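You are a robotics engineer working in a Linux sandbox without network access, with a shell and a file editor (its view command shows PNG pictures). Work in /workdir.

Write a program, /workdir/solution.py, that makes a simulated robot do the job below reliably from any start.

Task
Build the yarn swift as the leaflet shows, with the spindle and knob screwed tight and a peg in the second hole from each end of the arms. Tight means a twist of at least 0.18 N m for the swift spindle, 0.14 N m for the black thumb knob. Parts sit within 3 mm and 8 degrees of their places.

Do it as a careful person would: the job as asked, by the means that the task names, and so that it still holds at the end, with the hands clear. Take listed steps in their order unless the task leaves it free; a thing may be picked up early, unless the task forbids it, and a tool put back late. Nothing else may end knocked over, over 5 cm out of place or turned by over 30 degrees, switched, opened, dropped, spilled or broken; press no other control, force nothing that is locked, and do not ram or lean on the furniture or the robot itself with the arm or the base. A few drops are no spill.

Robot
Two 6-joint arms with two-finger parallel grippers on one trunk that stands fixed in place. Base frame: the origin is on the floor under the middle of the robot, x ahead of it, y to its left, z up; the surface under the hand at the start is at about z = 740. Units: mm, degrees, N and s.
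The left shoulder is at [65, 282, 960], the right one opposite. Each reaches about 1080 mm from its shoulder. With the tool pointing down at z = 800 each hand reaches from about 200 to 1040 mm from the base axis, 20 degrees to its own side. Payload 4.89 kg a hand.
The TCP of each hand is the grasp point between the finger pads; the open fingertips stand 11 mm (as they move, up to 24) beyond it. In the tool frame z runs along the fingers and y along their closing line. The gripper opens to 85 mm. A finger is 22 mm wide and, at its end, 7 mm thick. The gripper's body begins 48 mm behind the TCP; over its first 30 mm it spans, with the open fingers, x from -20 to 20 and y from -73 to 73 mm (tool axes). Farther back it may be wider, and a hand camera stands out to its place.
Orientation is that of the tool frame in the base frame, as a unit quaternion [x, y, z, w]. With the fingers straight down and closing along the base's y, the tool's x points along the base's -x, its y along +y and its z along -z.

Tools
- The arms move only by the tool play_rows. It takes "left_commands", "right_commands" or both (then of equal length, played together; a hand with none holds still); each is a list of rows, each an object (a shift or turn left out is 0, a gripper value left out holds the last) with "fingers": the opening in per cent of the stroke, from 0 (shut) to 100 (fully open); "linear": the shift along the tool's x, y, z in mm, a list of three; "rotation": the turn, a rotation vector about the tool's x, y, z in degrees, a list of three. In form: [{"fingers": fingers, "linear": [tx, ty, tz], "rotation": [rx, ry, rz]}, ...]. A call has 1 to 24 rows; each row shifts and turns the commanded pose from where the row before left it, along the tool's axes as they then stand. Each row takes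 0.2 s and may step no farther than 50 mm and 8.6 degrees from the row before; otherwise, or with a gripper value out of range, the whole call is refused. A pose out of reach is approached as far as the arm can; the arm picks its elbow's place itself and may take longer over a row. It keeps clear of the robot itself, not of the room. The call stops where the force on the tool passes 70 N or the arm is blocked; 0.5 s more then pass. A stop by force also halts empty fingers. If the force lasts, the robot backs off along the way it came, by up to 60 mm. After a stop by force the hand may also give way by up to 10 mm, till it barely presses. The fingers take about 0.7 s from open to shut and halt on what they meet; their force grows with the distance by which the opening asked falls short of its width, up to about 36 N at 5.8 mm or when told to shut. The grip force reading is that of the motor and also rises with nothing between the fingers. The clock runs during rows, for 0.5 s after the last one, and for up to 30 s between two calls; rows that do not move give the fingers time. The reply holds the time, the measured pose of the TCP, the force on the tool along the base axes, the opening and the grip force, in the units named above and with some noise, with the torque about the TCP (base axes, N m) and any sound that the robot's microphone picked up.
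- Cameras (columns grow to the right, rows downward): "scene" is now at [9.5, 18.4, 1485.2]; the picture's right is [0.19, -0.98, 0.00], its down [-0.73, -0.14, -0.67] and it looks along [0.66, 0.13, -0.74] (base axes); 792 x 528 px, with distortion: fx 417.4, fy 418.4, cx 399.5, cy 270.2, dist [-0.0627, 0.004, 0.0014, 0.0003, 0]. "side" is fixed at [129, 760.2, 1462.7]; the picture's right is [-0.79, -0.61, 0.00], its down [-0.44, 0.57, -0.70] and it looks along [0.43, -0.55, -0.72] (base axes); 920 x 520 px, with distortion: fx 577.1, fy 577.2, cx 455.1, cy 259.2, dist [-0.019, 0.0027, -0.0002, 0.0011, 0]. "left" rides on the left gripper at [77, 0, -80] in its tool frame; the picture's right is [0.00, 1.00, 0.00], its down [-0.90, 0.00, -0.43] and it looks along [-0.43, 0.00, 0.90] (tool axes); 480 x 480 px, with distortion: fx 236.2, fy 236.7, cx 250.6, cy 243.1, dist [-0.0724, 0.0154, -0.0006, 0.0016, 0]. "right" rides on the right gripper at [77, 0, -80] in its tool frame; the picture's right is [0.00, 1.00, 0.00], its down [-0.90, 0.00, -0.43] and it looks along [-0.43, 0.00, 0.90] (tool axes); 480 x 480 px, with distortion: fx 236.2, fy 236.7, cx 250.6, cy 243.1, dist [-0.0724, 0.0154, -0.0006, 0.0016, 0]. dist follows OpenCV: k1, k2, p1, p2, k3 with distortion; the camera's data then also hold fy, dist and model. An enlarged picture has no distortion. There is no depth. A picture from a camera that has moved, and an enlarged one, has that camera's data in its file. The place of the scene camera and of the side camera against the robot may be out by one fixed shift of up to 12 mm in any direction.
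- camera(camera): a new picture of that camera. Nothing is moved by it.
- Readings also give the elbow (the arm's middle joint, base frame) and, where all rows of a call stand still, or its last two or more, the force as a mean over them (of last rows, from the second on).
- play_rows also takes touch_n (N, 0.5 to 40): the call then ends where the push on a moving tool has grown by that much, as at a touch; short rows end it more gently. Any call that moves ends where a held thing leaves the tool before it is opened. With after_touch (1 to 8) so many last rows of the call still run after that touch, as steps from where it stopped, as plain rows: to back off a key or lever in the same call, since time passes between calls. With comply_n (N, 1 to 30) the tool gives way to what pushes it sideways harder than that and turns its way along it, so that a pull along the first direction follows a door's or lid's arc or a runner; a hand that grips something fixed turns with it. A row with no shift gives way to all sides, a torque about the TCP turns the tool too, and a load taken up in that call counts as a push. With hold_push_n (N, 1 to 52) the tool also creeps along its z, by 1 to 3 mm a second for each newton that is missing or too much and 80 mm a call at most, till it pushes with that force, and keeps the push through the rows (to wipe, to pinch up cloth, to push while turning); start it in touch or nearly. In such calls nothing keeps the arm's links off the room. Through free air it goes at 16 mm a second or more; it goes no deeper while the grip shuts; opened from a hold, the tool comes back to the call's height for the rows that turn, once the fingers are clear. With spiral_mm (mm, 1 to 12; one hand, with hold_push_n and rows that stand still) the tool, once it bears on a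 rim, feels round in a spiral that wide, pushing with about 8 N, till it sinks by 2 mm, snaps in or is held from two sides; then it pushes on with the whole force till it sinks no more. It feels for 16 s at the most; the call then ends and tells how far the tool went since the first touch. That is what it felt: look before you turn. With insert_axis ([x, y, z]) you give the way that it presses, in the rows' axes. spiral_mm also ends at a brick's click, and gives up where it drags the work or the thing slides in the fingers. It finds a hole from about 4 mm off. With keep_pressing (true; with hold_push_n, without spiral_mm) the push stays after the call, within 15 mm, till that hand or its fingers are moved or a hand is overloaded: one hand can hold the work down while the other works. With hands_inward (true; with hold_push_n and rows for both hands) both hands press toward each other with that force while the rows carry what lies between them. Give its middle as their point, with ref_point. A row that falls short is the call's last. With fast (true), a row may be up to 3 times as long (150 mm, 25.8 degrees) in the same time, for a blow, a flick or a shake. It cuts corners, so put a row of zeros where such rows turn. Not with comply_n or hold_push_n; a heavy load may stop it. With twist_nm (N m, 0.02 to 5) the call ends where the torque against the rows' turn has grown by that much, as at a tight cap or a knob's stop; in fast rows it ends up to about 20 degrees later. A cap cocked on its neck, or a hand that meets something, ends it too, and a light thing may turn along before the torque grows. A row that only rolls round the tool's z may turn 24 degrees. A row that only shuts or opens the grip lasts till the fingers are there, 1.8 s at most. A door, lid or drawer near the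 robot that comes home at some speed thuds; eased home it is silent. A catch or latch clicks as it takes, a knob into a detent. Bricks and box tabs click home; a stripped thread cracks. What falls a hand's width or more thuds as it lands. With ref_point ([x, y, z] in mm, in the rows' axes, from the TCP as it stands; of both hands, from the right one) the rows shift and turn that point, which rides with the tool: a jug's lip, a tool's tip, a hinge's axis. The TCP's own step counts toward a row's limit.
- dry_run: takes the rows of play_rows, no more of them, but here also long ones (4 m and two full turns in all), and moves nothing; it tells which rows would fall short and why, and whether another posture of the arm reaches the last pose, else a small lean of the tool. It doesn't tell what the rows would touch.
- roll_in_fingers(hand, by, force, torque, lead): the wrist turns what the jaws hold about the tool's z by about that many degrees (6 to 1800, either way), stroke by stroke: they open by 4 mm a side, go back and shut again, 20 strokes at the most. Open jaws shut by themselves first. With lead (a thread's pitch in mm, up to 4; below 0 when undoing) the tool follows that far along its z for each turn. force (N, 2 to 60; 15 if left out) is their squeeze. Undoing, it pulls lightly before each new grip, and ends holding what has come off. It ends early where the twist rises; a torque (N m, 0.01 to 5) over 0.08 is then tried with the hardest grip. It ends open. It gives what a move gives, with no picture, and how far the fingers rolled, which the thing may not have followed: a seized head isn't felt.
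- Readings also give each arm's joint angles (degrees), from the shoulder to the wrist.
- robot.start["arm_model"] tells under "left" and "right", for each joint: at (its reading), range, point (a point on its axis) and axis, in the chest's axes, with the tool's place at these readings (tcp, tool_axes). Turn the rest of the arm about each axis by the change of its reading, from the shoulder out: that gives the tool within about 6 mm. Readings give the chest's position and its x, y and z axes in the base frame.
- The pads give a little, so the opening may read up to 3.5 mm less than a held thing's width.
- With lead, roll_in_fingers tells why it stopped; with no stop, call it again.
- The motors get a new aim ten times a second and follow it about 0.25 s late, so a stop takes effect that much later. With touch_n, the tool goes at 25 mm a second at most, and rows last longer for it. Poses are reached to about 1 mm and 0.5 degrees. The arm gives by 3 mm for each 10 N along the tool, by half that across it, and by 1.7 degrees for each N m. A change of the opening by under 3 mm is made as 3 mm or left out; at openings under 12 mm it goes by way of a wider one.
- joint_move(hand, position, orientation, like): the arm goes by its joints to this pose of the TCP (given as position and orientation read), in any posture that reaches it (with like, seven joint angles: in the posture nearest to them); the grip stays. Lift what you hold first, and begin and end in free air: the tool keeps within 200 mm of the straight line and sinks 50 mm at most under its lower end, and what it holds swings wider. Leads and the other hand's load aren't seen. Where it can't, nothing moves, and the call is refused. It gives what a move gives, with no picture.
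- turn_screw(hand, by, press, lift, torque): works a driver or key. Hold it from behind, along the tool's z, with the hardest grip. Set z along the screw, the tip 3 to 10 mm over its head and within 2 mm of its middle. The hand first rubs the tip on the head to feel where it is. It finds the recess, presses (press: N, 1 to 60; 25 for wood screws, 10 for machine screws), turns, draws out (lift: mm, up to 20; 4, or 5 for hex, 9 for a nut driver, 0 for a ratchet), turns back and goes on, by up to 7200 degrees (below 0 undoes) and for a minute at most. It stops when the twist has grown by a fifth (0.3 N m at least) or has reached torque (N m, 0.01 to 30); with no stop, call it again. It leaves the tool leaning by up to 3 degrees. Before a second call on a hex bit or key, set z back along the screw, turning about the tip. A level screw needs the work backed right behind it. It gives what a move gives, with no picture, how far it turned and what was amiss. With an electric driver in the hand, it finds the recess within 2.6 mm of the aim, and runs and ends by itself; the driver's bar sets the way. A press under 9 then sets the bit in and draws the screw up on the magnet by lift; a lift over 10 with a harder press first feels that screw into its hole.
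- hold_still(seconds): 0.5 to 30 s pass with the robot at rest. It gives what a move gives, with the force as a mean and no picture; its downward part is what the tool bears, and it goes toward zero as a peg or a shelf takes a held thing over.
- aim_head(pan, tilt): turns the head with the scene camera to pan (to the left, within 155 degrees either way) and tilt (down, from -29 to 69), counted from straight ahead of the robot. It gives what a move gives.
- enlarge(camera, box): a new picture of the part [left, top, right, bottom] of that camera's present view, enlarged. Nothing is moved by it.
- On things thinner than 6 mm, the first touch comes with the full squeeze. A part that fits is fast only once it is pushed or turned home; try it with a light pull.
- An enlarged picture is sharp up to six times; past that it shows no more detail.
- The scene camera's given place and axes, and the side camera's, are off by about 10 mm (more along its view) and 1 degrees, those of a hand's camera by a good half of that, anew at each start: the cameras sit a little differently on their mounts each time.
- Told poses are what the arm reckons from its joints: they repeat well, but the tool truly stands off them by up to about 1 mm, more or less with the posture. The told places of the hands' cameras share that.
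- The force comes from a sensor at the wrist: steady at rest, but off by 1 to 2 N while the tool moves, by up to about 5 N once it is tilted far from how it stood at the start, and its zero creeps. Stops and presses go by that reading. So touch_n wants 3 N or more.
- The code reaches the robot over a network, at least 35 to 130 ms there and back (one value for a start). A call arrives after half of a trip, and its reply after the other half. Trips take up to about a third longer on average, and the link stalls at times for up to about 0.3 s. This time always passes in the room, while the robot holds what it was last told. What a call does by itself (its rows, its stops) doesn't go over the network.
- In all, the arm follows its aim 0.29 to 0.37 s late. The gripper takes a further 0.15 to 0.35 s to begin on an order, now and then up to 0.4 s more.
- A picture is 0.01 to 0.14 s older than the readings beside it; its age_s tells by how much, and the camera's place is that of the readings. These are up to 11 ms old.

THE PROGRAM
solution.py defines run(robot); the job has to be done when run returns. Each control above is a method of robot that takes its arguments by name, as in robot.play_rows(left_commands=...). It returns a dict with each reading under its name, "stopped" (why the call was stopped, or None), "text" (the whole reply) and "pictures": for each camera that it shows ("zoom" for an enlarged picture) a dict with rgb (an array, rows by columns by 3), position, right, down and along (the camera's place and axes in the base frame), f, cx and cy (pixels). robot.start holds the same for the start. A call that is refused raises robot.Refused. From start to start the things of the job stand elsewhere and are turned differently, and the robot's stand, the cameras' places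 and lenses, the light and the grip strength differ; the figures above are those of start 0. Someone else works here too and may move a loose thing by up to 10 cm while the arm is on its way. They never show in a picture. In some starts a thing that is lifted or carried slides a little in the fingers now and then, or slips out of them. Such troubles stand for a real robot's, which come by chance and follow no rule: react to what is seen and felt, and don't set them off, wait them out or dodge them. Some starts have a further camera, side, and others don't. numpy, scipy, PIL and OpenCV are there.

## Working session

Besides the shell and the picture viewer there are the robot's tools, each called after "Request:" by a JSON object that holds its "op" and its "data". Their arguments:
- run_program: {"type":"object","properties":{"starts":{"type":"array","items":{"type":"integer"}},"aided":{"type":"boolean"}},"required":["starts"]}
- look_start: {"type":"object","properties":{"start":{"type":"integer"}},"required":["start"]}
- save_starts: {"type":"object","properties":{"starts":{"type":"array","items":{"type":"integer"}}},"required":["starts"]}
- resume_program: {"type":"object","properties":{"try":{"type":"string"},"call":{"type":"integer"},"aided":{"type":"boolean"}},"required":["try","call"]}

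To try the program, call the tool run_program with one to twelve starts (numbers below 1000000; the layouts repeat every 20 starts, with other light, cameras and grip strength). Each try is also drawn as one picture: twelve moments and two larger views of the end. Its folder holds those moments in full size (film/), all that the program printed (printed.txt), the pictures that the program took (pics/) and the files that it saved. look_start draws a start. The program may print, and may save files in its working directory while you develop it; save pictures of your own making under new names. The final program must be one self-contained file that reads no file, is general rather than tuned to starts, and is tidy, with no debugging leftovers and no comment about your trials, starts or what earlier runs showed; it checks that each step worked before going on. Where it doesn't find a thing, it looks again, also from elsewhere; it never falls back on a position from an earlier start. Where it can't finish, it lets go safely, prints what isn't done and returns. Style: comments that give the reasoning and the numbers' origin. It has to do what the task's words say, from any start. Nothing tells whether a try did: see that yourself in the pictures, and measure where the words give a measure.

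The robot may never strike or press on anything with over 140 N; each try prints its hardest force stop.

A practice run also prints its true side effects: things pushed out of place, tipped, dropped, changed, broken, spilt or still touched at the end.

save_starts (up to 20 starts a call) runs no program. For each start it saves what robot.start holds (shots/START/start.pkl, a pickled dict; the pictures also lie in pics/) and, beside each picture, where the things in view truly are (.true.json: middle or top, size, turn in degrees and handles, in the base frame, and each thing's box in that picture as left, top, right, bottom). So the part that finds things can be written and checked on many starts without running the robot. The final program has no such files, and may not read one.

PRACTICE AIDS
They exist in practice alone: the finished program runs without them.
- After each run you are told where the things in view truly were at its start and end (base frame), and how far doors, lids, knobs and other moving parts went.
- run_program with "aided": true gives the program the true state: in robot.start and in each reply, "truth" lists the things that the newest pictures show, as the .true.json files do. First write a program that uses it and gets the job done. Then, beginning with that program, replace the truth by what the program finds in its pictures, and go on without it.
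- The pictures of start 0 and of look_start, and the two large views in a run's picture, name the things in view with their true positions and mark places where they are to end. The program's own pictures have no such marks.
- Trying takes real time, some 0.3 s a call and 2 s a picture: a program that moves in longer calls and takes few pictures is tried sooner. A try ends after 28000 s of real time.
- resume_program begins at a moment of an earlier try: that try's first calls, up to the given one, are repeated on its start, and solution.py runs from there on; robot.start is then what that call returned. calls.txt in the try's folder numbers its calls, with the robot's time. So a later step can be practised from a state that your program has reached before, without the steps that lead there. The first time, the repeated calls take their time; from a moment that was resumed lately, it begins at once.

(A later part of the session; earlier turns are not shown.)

```bash
cd /workdir && wc -l runs/014_start*/log.txt && grep -v 'spot\|^ *[0-9.]* c[0-9]*        ' runs/014_start4/log.txt | cut -c1-190 | head -150
```

```text
   377 runs/014_start0/log.txt
   415 runs/014_start4/log.txt
   499 runs/014_start5/log.txt
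  1291 total
  17.5 c15   fit#1 inspect notched foot q 0.80 [585.4  68.2 732. ] tilt 0.5 yaw 0.4 d [ 0.  -2.1 -8.7] | ERR [ 8.4 -2.9 -8. ] tilt 0 dyaw 0.4
  33.4 c30   mount left [2.5, -4.45, -11.89, 0.18, 0.06, 0.04] [576.4  71.4 740. ] tilt 0.0 yaw 0.3
  43.4 c37   fit#15 inspect notched foot q 0.80 [576.   71.2 740.4] tilt 0.6 yaw 0.3 d [ 1.3  0.4 -2.5] | ERR [-1.   0.   0.4] tilt 0 dyaw 0.3
  47.4 c41   site [578. -14. 740.]
  56.9 c48   fit#16 inspect notched foot q 0.80 [575.9  70.8 740.2] tilt 0.6 yaw 0.3 d [ 1.  -0.6 -2.6] | ERR [-1.2 -0.3  0.2] tilt 0 dyaw 0.3
  56.9 c48   grasp notched foot [575.8  70.6 740. ] tilt 0.0 yaw 0.3 tool yaw 0 lean 0 open 52 clear 33.8
  59.9 c51   fit#17 pick notched foot q 0.78 [575.9  71.  740. ] tilt 0.0 yaw 0.3 d [0.1 0.5 0. ] | ERR [-1.1  0.   0. ] tilt 0 dyaw 0.3
  66.5 c55   shut w 39.9 [611.9  71.3 766.5]
  69.3 c58   fit#18 measure_grip notched foot q 0.69 [577.2 -14.4 780.5] tilt 0.7 yaw 0.2 d [-0.7  0.3  0.9] | ERR [-1.6 -0.4  0.5] tilt 0 dyaw 0.2
  69.3 c58   held [36.9  0.1 25.4] axis [-0.7 -0.4]
  80.2 c65   fit#19 check notched foot q 0.75 [577.9 -14.7 740. ] tilt 0.0 yaw -45.0 d [-0.1 -0.7  0. ] | ERR [-1.1 -0.7  0. ] tilt 0 dyaw -0.0
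 103.3 c81   mount right [-5.31, -2.17, 1.02, 0.75, -0.06, -1.0] [579.  -14.1 740. ] tilt 0.0 yaw -45.7
 107.3 c82 >>> done: lay the notched foot
 115.3 c89   fit#33 inspect cross foot q 0.74 [507.6 220.6 746.4] tilt 0.3 yaw -14.8 d [0.1 1.3 1.8] | ERR [-0.4 -0.5  0.4] tilt 0 dyaw 0.2
 115.3 c89   grasp cross foot [507.5 220.5 746. ] tilt 0.0 yaw -14.8 tool yaw -15 lean 0 open 52 clear 23.3
 118.4 c92   fit#34 pick cross foot q 0.78 [507.6 220.7 746. ] tilt 0.0 yaw -14.9 d [0.1 0.2 0. ] | ERR [-0.4 -0.3  0. ] tilt 0 dyaw 0.1
 124.8 c96   shut w 39.9 [542.1 211.6 772.6]
 128.6 c99   fit#35 measure_grip cross foot q 0.63 [540.4  24.9 786. ] tilt 1.1 yaw 44.1 d [-0.2 -0.2 -0.4] | ERR [-0.4 -0.  -1. ] tilt 0 dyaw 0.1
 128.6 c99   held [35.9  0.3 27.1] axis [-1.2 -0.2]
 128.6 c100   fit#36 check notched foot q 0.59 [578.2 -14.4 740. ] tilt 0.0 yaw -45.1 d [-0.8 -0.3  0. ] | ERR [-0.8 -0.4  0. ] tilt 0 dyaw -0.1
 143.6 c113   fit#37 is_seated cross foot q 0.69 [578.3 -13.9 740.4] tilt 1.2 yaw 45.3 d [0.1 0.5 0.4] | ERR [-0.6 -0.1  0.4] tilt 0 dyaw 0.3
 143.6 c113 >>> done: fit the cross foot
 155.0 c121   fit#38 inspect spindle q 0.64 [ 572.  -263.5  747.3] tilt 0.0 yaw 0.0 d [0.6 0.7 0.3] | ERR [-0.   0.5  0.3] tilt 0
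 155.0 c121   grasp spindle [ 572.  -263.5  747. ] tilt 0.0 yaw 0.0 tool yaw -0 lean 0 open 26 clear 37.5
 159.1 c124   fit#39 pick spindle q 0.68 [ 572.2 -263.8  747. ] tilt 0.0 yaw 0.0 d [ 0.2 -0.3  0. ] | ERR [0.2 0.2 0. ] tilt 0
 166.4 c128   shut w 8.0 [ 572.7 -264.1  820.8]
 171.6 c131   fit#40 measure_grip spindle q 0.49 [554.3  26.  787. ] tilt 3.0 yaw 119.4 d [-1.5  0.9  1.5] | ERR [ 1.5 -0.8  1.9] tilt 0
 171.6 c131   held [-0.8  0.7 72.3] axis [ 2.6 -0.8]
 171.6 c132   fit#41 check cross foot q 0.78 [579.6 -13.6 740. ] tilt 0.0 yaw 45.4 d [1.3 0.3 0. ] | ERR [0.6 0.4 0. ] tilt 0 dyaw 0.4
 176.2 c135 >>> the spindle stopped 16 mm short; trying again
 178.9 c138   fit#42 measure_grip spindle q 0.52 [558.4  24.3 787.5] tilt 0.6 yaw 119.2 d [ 0.4 -0.5  1.5] | ERR [ 1.9 -1.5  2.5] tilt 3
 178.9 c138   held [-0.1  0.6 70.9] axis [ 2.2 -0.8]
 178.9 c139   fit#43 check cross foot q 0.80 [579.8 -13.5 740. ] tilt 0.0 yaw 45.4 d [0.2 0.1 0. ] | ERR [0.8 0.5 0. ] tilt 0 dyaw 0.4
 186.9 c144 >>> the spindle stopped 4 mm short; trying again
 190.7 c147   fit#44 measure_grip spindle q 0.50 [554.8  28.5 784.3] tilt 3.6 yaw 119.8 d [-1.5  2.9 -1.8] | ERR [ 1.6 -1.3  1.2] tilt 0
 190.7 c147   held [-3.5  0.4 72.6] axis [ 5.7 -0.7]
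 190.7 c148   fit#45 check cross foot q 0.81 [580.6 -11.6 740. ] tilt 0.0 yaw 45.9 d [0.8 1.9 0. ] | ERR [0.6 0.4 0. ] tilt 0 dyaw -0.1
 195.7 c152 >>> the spindle stopped 18 mm short; trying again
 199.4 c156   fit#46 measure_grip spindle q 0.50 [557.8  27.6 787.1] tilt 0.3 yaw 119.9 d [-0.3 -0.2  1.2] | ERR [ 1.5 -1.4  2.1] tilt 3
 199.4 c156   held [-3.3  0.8 71.4] axis [ 5.3 -0.6]
 199.4 c157   fit#47 check cross foot q 0.83 [580.  -11.5 740. ] tilt 0.0 yaw 45.9 d [-0.6  0.1  0. ] | ERR [0.  0.5 0. ] tilt 0 dyaw -0.1
 203.7 c160 >>> the spindle stopped 17 mm short; trying again
 207.4 c164   fit#48 measure_grip spindle q 0.52 [557.4  28.2 784.1] tilt 0.9 yaw 119.8 d [-0.7  0.7 -2.3] | ERR [ 0.7 -1.6  0.1] tilt 3
 207.4 c164   held [-4.4  1.  73.6] axis [ 5.9 -0.9]
 207.4 c165   fit#49 check cross foot q 0.83 [580.3 -11.4 740. ] tilt 0.0 yaw 45.9 d [0.3 0.1 0. ] | ERR [0.3 0.6 0. ] tilt 0 dyaw -0.1
 213.1 c169 >>> the spindle stopped 15 mm short; trying again
 216.9 c173   fit#50 measure_grip spindle q 0.52 [559.3  26.5 787.4] tilt 1.0 yaw 120.0 d [ 0.6 -0.4  1.3] | ERR [ 0.7 -0.7  1.4] tilt 4
 216.9 c173   held [-3.6  0.7 72.3] axis [ 5.3 -0.8]
 216.9 c174   fit#51 check cross foot q 0.83 [580.6 -11.7 740. ] tilt 0.0 yaw 45.9 d [ 0.3 -0.3  0. ] | ERR [0.6 0.3 0. ] tilt 0 dyaw -0.1
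 222.1 c178 >>> the spindle stopped 18 mm short; trying again
 225.8 c182   fit#52 measure_grip spindle q 0.52 [557.8  27.7 785.6] tilt 0.3 yaw 119.4 d [-0.3  0.5 -1. ] | ERR [ 0.9 -0.5  0.6] tilt 3
 225.8 c182   held [-4.2  0.7 73.3] axis [ 5.6 -1. ]
 225.8 c183   fit#53 check cross foot q 0.82 [580.7 -11.6 740. ] tilt 0.0 yaw 45.9 d [0.1 0.1 0. ] | ERR [0.7 0.4 0. ] tilt 0 dyaw -0.1
 230.3 c186 >>> the spindle stopped 17 mm short; trying again
 234.0 c190   fit#54 measure_grip spindle q 0.50 [557.7  26.3 785.4] tilt 0.6 yaw 119.8 d [ 0.  -0.5 -0.2] | ERR [ 0.6 -1.2  0.4] tilt 3
 234.0 c190   held [-3.8  1.  73.5] axis [ 5.1 -0.9]
 234.0 c191   fit#55 check cross foot q 0.83 [580.9 -11.6 740. ] tilt 0.0 yaw 45.9 d [ 0.2 -0.   0. ] | ERR [0.9 0.4 0. ] tilt 0 dyaw -0.1
 240.4 c196 >>> the spindle stopped 17 mm short; trying again
 242.1 c197 >>> the spindle does not go in; starting this step again
 262.2 c211   fit#56 inspect spindle q 0.65 [ 572.5 -264.1  747.5] tilt 0.0 yaw 0.0 d [0.7 0.8 0.5] | ERR [-0.5 -0.1  0.5] tilt 0
 262.2 c211   grasp spindle [ 572.5 -264.1  747. ] tilt 0.0 yaw 0.0 tool yaw -0 lean 0 open 26 clear 37.5
 265.7 c214   fit#57 pick spindle q 0.66 [ 573.  -264.5  747. ] tilt 0.0 yaw 0.0 d [ 0.5 -0.4  0. ] | ERR [-0.  -0.5  0. ] tilt 0
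 274.3 c219   shut w 7.6 [ 573.1 -264.6  820.9]
 279.8 c222   fit#58 measure_grip spindle q 0.50 [556.6  29.3 785.7] tilt 3.2 yaw 120.4 d [-1.3  1.1  0.6] | ERR [ 0.7 -0.9  0.7] tilt 0
 279.8 c222   held [-1.6  0.5 73.3] axis [ 3.2 -0.9]
 279.8 c223   fit#59 check cross foot q 0.79 [581.1 -11.6 740. ] tilt 0.0 yaw 45.9 d [0.2 0.  0. ] | ERR [1.1 0.4 0. ] tilt 0 dyaw -0.1
 284.4 c226 >>> the spindle stopped 15 mm short; trying again
 287.4 c229   fit#60 measure_grip spindle q 0.51 [559.7  26.6 788.1] tilt 1.0 yaw 119.9 d [ 0.6 -1.2  1.8] | ERR [ 1.2 -1.6  2.1] tilt 3
 287.4 c229   held [-0.2  0.6 71.6] axis [ 2.  -0.6]
 287.4 c230   fit#61 check cross foot q 0.83 [581.1 -11.5 740. ] tilt 0.0 yaw 45.7 d [0.1 0.1 0. ] | ERR [1.1 0.5 0. ] tilt 0 dyaw -0.3
 295.0 c235 >>> the spindle stopped 3 mm short; trying again
 298.8 c238   fit#62 measure_grip spindle q 0.50 [557.1  29.7 785.9] tilt 2.3 yaw 120.4 d [-0.9  2.  -0.9] | ERR [ 1.5 -1.   1.9] tilt 0
 298.8 c238   held [-2.4  0.4 72.4] axis [ 4.  -0.7]
 298.8 c239   fit#63 check cross foot q 0.81 [581.7 -11.1 740. ] tilt 0.0 yaw 46.0 d [0.6 0.5 0. ] | ERR [ 0.7 -0.1  0. ] tilt 0 dyaw 0.0
 304.8 c244 >>> the spindle stopped 19 mm short; trying again
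 308.8 c248   fit#64 measure_grip spindle q 0.51 [558.8  28.7 785.4] tilt 0.6 yaw 120.4 d [-0.5  0.6 -0.5] | ERR [ 1.3 -1.5  0.4] tilt 2
 308.8 c248   held [-3.2  0.6 72.8] axis [ 4.5 -0.7]
 308.8 c249   fit#65 check cross foot q 0.83 [581.5 -11.  740. ] tilt 0.0 yaw 46.0 d [-0.2  0.   0. ] | ERR [ 0.5 -0.   0. ] tilt 0 dyaw -0.0
 410.5 c294   fit#66 check spindle q 0.68 [579.4  -8.5 742. ] tilt 0.0 yaw 0.0 d [-0.5  0.4  0. ] | ERR [0.4 0.5 0. ] tilt 0
 425.0 c302   shut w 25.6 [579.5 -16.2 793.2]
 467.2 c330   fit#67 is_seated spindle q 0.65 [579.5  -7.6 742.2] tilt 0.0 yaw 0.0 d [0.1 0.9 0.2] | ERR [-0.5  0.4  0.2] tilt 0
 467.2 c330 >>> the spindle is tight at 0.45 N m
 467.2 c330 >>> done: screw in the spindle
 477.3 c337   fit#68 inspect spacer q 0.80 [ 471.2 -400.3  746.7] tilt 0.2 yaw 0.0 d [-1.   1.9  3.1] | ERR [ 0.2 -0.2  0.7] tilt 0
 477.3 c337   grasp spacer [ 471.2 -400.2  746. ] tilt 0.0 yaw 0.0 tool yaw 0 lean 0 open 50 clear 13.1
 480.5 c340   fit#69 pick spacer q 0.79 [ 471.9 -399.9  746. ] tilt 0.0 yaw 0.0 d [0.7 0.3 0. ] | ERR [0.9 0.1 0. ] tilt 0
 486.2 c344   shut w 34.0 [ 472.7 -400.2  774.8]
 491.6 c347   fit#70 measure_grip spacer q 0.59 [623.2  -6.6 872.9] tilt 0.4 yaw 0.0 d [-0.5  0.3  0.5] | ERR [0.2 0.4 0.9] tilt 0
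 491.6 c347   held [ 1.3  0.5 28.3] axis [0.2 0.3]
 491.6 c348   fit#71 check spindle q 0.68 [579.5  -7.  742. ] tilt 0.0 yaw 0.0 d [-0.1  0.6  0. ] | ERR [-0.5  1.   0. ] tilt 0
 507.1 c359   fit#72 check spacer q 0.47 [579.3  -7.4 780. ] tilt 0.0 yaw 0.0 d [-0.2 -0.4  0. ] | ERR [0.3 0.6 0. ] tilt 0
 507.1 c359 >>> done: slide on the spacer
 515.2 c366   fit#73 inspect nylon ring q 0.70 [ 390.9 -300.6  746.3] tilt 0.8 yaw 0.2 d [2.  0.2 3. ] | ERR [0.9 0.5 0.7] tilt 0
 515.2 c366   grasp nylon ring [ 391.  -300.5  746. ] tilt 0.0 yaw 0.2 tool yaw 0 lean 0 open 58 clear 29.0
 518.4 c369   fit#74 pick nylon ring q 0.86 [ 391.1 -300.2  746. ] tilt 0.0 yaw 0.2 d [0.1 0.3 0. ] | ERR [1.1 0.8 0.5] tilt 0
 526.0 c375   shut w 42.0 [ 390.4 -300.3  770.2]
 532.1 c379   fit#75 measure_grip nylon ring q 0.58 [624.2  -7.5 873.2] tilt 0.5 yaw 0.2 d [0.4 0.1 0.1] | ERR [0.2 0.5 0.7] tilt 0
 532.1 c379   held [-1.2  0.3 24.1] axis [0.5 0.2]
 532.1 c380   fit#76 check spacer q 0.40 [579.4  -7.6 780. ] tilt 0.0 yaw 0.0 d [ 0.2 -0.1  0. ] | ERR [0.4 0.4 0. ] tilt 0
 546.8 c391   fit#77 check nylon ring q 0.70 [578.8  -8.4 802. ] tilt 0.0 yaw 0.0 d [-0.7 -0.8  0. ] | ERR [-0.2  0.6  0.5] tilt 0
 546.8 c391 >>> done: slide on the nylon ring
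 557.8 c399   fit#78 inspect pale arm q 0.76 [548.1 375.5 746.3] tilt 1.1 yaw -14.8 d [0.4 1.3 0.5] | ERR [-1.   0.4  0.3] tilt 0 dyaw 0.2
 557.8 c399   grasp pale arm [548.  375.2 746. ] tilt 0.0 yaw -14.8 tool yaw -15 lean 0 open 46 clear 28.1
 561.1 c402   fit#79 pick pale arm q 0.71 [548.6 375.3 746. ] tilt 0.0 yaw -14.8 d [0.7 0.1 0. ] | ERR [-0.4  0.3  0. ] tilt 0 dyaw 0.2
 567.8 c406   shut w 34.0 [583.7 366.6 770.9]
 572.6 c409   fit#80 measure_grip pale arm q 0.54 [618.7  30.3 872.6] tilt 0.7 yaw -45.0 d [ 0.3  0.3 -0.2] | ERR [-0.3  0.4 -0.4] tilt 0 dyaw 0.0
 572.6 c409   held [36.3 -0.3 24.9] axis [0.  0.3]
 572.6 c410   fit#81 check nylon ring q 0.52 [578.2  -8.9 802. ] tilt 0.0 yaw 0.0 d [-0.6 -0.5  0. ] | ERR [-0.8  0.1  0.5] tilt 0
 587.6 c421   fit#82 check pale arm q 0.69 [577.6  -9.2 811. ] tilt 0.0 yaw -44.8 d [-0.6 -0.3  0. ] | ERR [-1.4 -0.2  0. ] tilt 0 dyaw 0.2
 587.6 c421 >>> done: slide on the pale arm
 595.9 c428   fit#83 inspect dark arm q 0.75 [527.8 297.9 746.2] tilt 0.2 yaw -14.8 d [0.1 0.6 0.9] | ERR [-1.2 -0.1  0.2] tilt 0 dyaw 0.2
 595.9 c428   grasp dark arm [527.8 297.8 746. ] tilt 0.0 yaw -14.8 tool yaw -15 lean 0 open 46 clear 106.3
 598.9 c431   fit#84 pick dark arm q 0.73 [528. 298. 746.] tilt 0.0 yaw -14.8 d [0.2 0.2 0. ] | ERR [-1.  0.  0.] tilt 0 dyaw 0.2
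 604.7 c435   shut w 34.0 [562.4 288.5 771.8]
 607.8 c437   STOPPED stopped in row 3 (left hand): the held thing left the tool; the commanded pose is now the measured one
 607.8 c437 >>> the dark arm slipped out of the fingers; starting this step again
 618.4 c446   fit#85 inspect dark arm q 0.72 [531.2 294.  746.6] tilt 0.6 yaw -12.2 d [0.3 0.8 1.3] | ERR [-0.8 -0.1  0.6] tilt 0 dyaw -0.2
 618.4 c446   grasp dark arm [531.1 293.8 746. ] tilt 0.0 yaw -12.2 tool yaw -12 lean 0 open 46 clear 100.3
 621.8 c449   fit#86 pick dark arm q 0.71 [531.1 293.7 746. ] tilt 0.0 yaw -12.1 d [-0.  -0.1  0. ] | ERR [-0.9 -0.3  0. ] tilt 0 dyaw -0.1
 628.3 c453   shut w 34.0 [566.6 286.5 771. ]
 633.4 c457   fit#87 measure_grip dark arm q 0.47 [540.2  29.9 870.4] tilt 0.4 yaw 45.3 d [0.1 0.5 0. ] | ERR [-0.8 -0.1  0.4] tilt 0 dyaw 0.3
 633.4 c457   held [35.9  0.  24.9] axis [ 0.1 -0.3]
 633.4 c458   fit#88 check pale arm q 0.59 [578.4  -9.4 811. ] tilt 0.0 yaw -44.7 d [ 0.8 -0.3  0. ] | ERR [-0.6 -0.4  0. ] tilt 0 dyaw 0.3
 640.3 c462 >>> the dark arm stopped 19 mm short; trying again
 644.5 c465   fit#89 measure_grip dark arm q 0.47 [539.7  29.7 872.2] tilt 0.6 yaw 45.2 d [-0.1 -0.   0.3] | ERR [-0.3 -0.3  0.2] tilt 0 dyaw 0.2
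 644.5 c465   held [35.9  0.  24.6] axis [-0.   0.1]
 644.5 c466   fit#90 check pale arm q 0.56 [578.3  -8.9 811. ] tilt 0.0 yaw -44.7 d [-0.1  0.5  0. ] | ERR [-0.7  0.1  0. ] tilt 0 dyaw 0.3
 659.5 c478   fit#91 is_seated dark arm q 0.45 [578.5  -9.2 811.1] tilt 1.2 yaw 45.1 d [ 0.2 -0.3  0.1] | ERR [-0.4 -0.4  0.1] tilt 0 dyaw 0.1
 659.5 c478 >>> done: fit the dark arm
 670.4 c486   fit#92 inspect brass washer q 0.67 [ 516.9 -266.9  746.5] tilt 0.1 yaw -0.1 d [ 0.6 -0.6  3.9] | ERR [-0.1  0.1  1. ] tilt 0
 670.4 c486   grasp brass washer [ 516.9 -266.8  746. ] tilt 0.0 yaw -0.1 tool yaw -0 lean 0 open 40 clear 45.0
 674.8 c489   fit#93 pick brass washer q 0.66 [ 517.1 -266.5  746. ] tilt 0.0 yaw -0.1 d [0.2 0.3 0. ] | ERR [0.1 0.5 0.5] tilt 0
 682.2 c495   shut w 23.9 [ 516.5 -266.9  770.9]
 686.4 c498   fit#94 measure_grip brass washer q 0.60 [624.8  -9.3 871.1] tilt 0.6 yaw -0.6 d [-0.2 -0.  -0.5] | ERR [-0.2  0.7  0.6] tilt 0
 686.4 c498   held [-0.3  0.4 25.4] axis [0.4 0.1]
 686.4 c499   fit#95 check dark arm q 0.61 [578.9  -8.5 811. ] tilt 0.0 yaw 45.4 d [0.4 0.7 0. ] | ERR [-0.1  0.5  0. ] tilt 0 dyaw 0.4
 701.3 c511   fit#96 check brass washer q 0.56 [579.3  -8.6 829. ] tilt 0.0 yaw 0.0 d [ 0.4 -0.   0. ] | ERR [0.3 0.4 0.5] tilt 0
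 701.3 c511 >>> done: slide on the washer
 709.6 c518   fit#97 inspect thumb knob q 0.61 [ 389.2 -400.9  745.4] tilt 0.5 yaw -0.0 d [1.4 1.  1.1] | ERR [ 0.2  0.2 -0.6] tilt 0
 709.6 c518   grasp thumb knob [ 389.3 -400.8  746. ] tilt 0.0 yaw -0.0 tool yaw -0 lean 0 open 46 clear 94.7
 712.8 c521   fit#98 pick thumb knob q 0.66 [ 389.  -400.6  746. ] tilt 0.0 yaw -0.0 d [-0.4  0.2  0. ] | ERR [-0.   0.4  0. ] tilt 0
 720.1 c526   shut w 30.0 [ 388.3 -400.8  773.4]
 726.8 c530   fit#99 measure_grip thumb knob q 0.56 [556.2  31.7 871.4] tilt 0.4 yaw 120.2 d [-0.1  0.5 -0.3] | ERR [ 0.3 -0.3  0.4] tilt 0
 726.8 c530   held [-1.2 -0.  27.7] axis [ 0.1 -0.1]
 726.8 c531   fit#100 check brass washer q 0.47 [579.3  -8.6 829. ] tilt 0.0 yaw 0.0 d [-0.  0.  0.] | ERR [0.3 0.4 0.5] tilt 0
 833.1 c575   fit#101 check thumb knob q 0.58 [578.8  -8.8 839. ] tilt 0.0 yaw 0.0 d [-0.  -0.1  0. ] | ERR [-0.2  0.2  0. ] tilt 0
 844.6 c582   shut w 30.0 [578.8  -8.7 866.4]
 872.5 c603   fit#102 is_seated thumb knob q 0.66 [578.4  -8.9 839.2] tilt 0.0 yaw 0.0 d [-0.4 -0.1  0.2] | ERR [-0.6  0.1  0.2] tilt 0
 872.5 c603 >>> the thumb knob is tight at 0.34 N m
 872.5 c603 >>> done: screw on the knob
```

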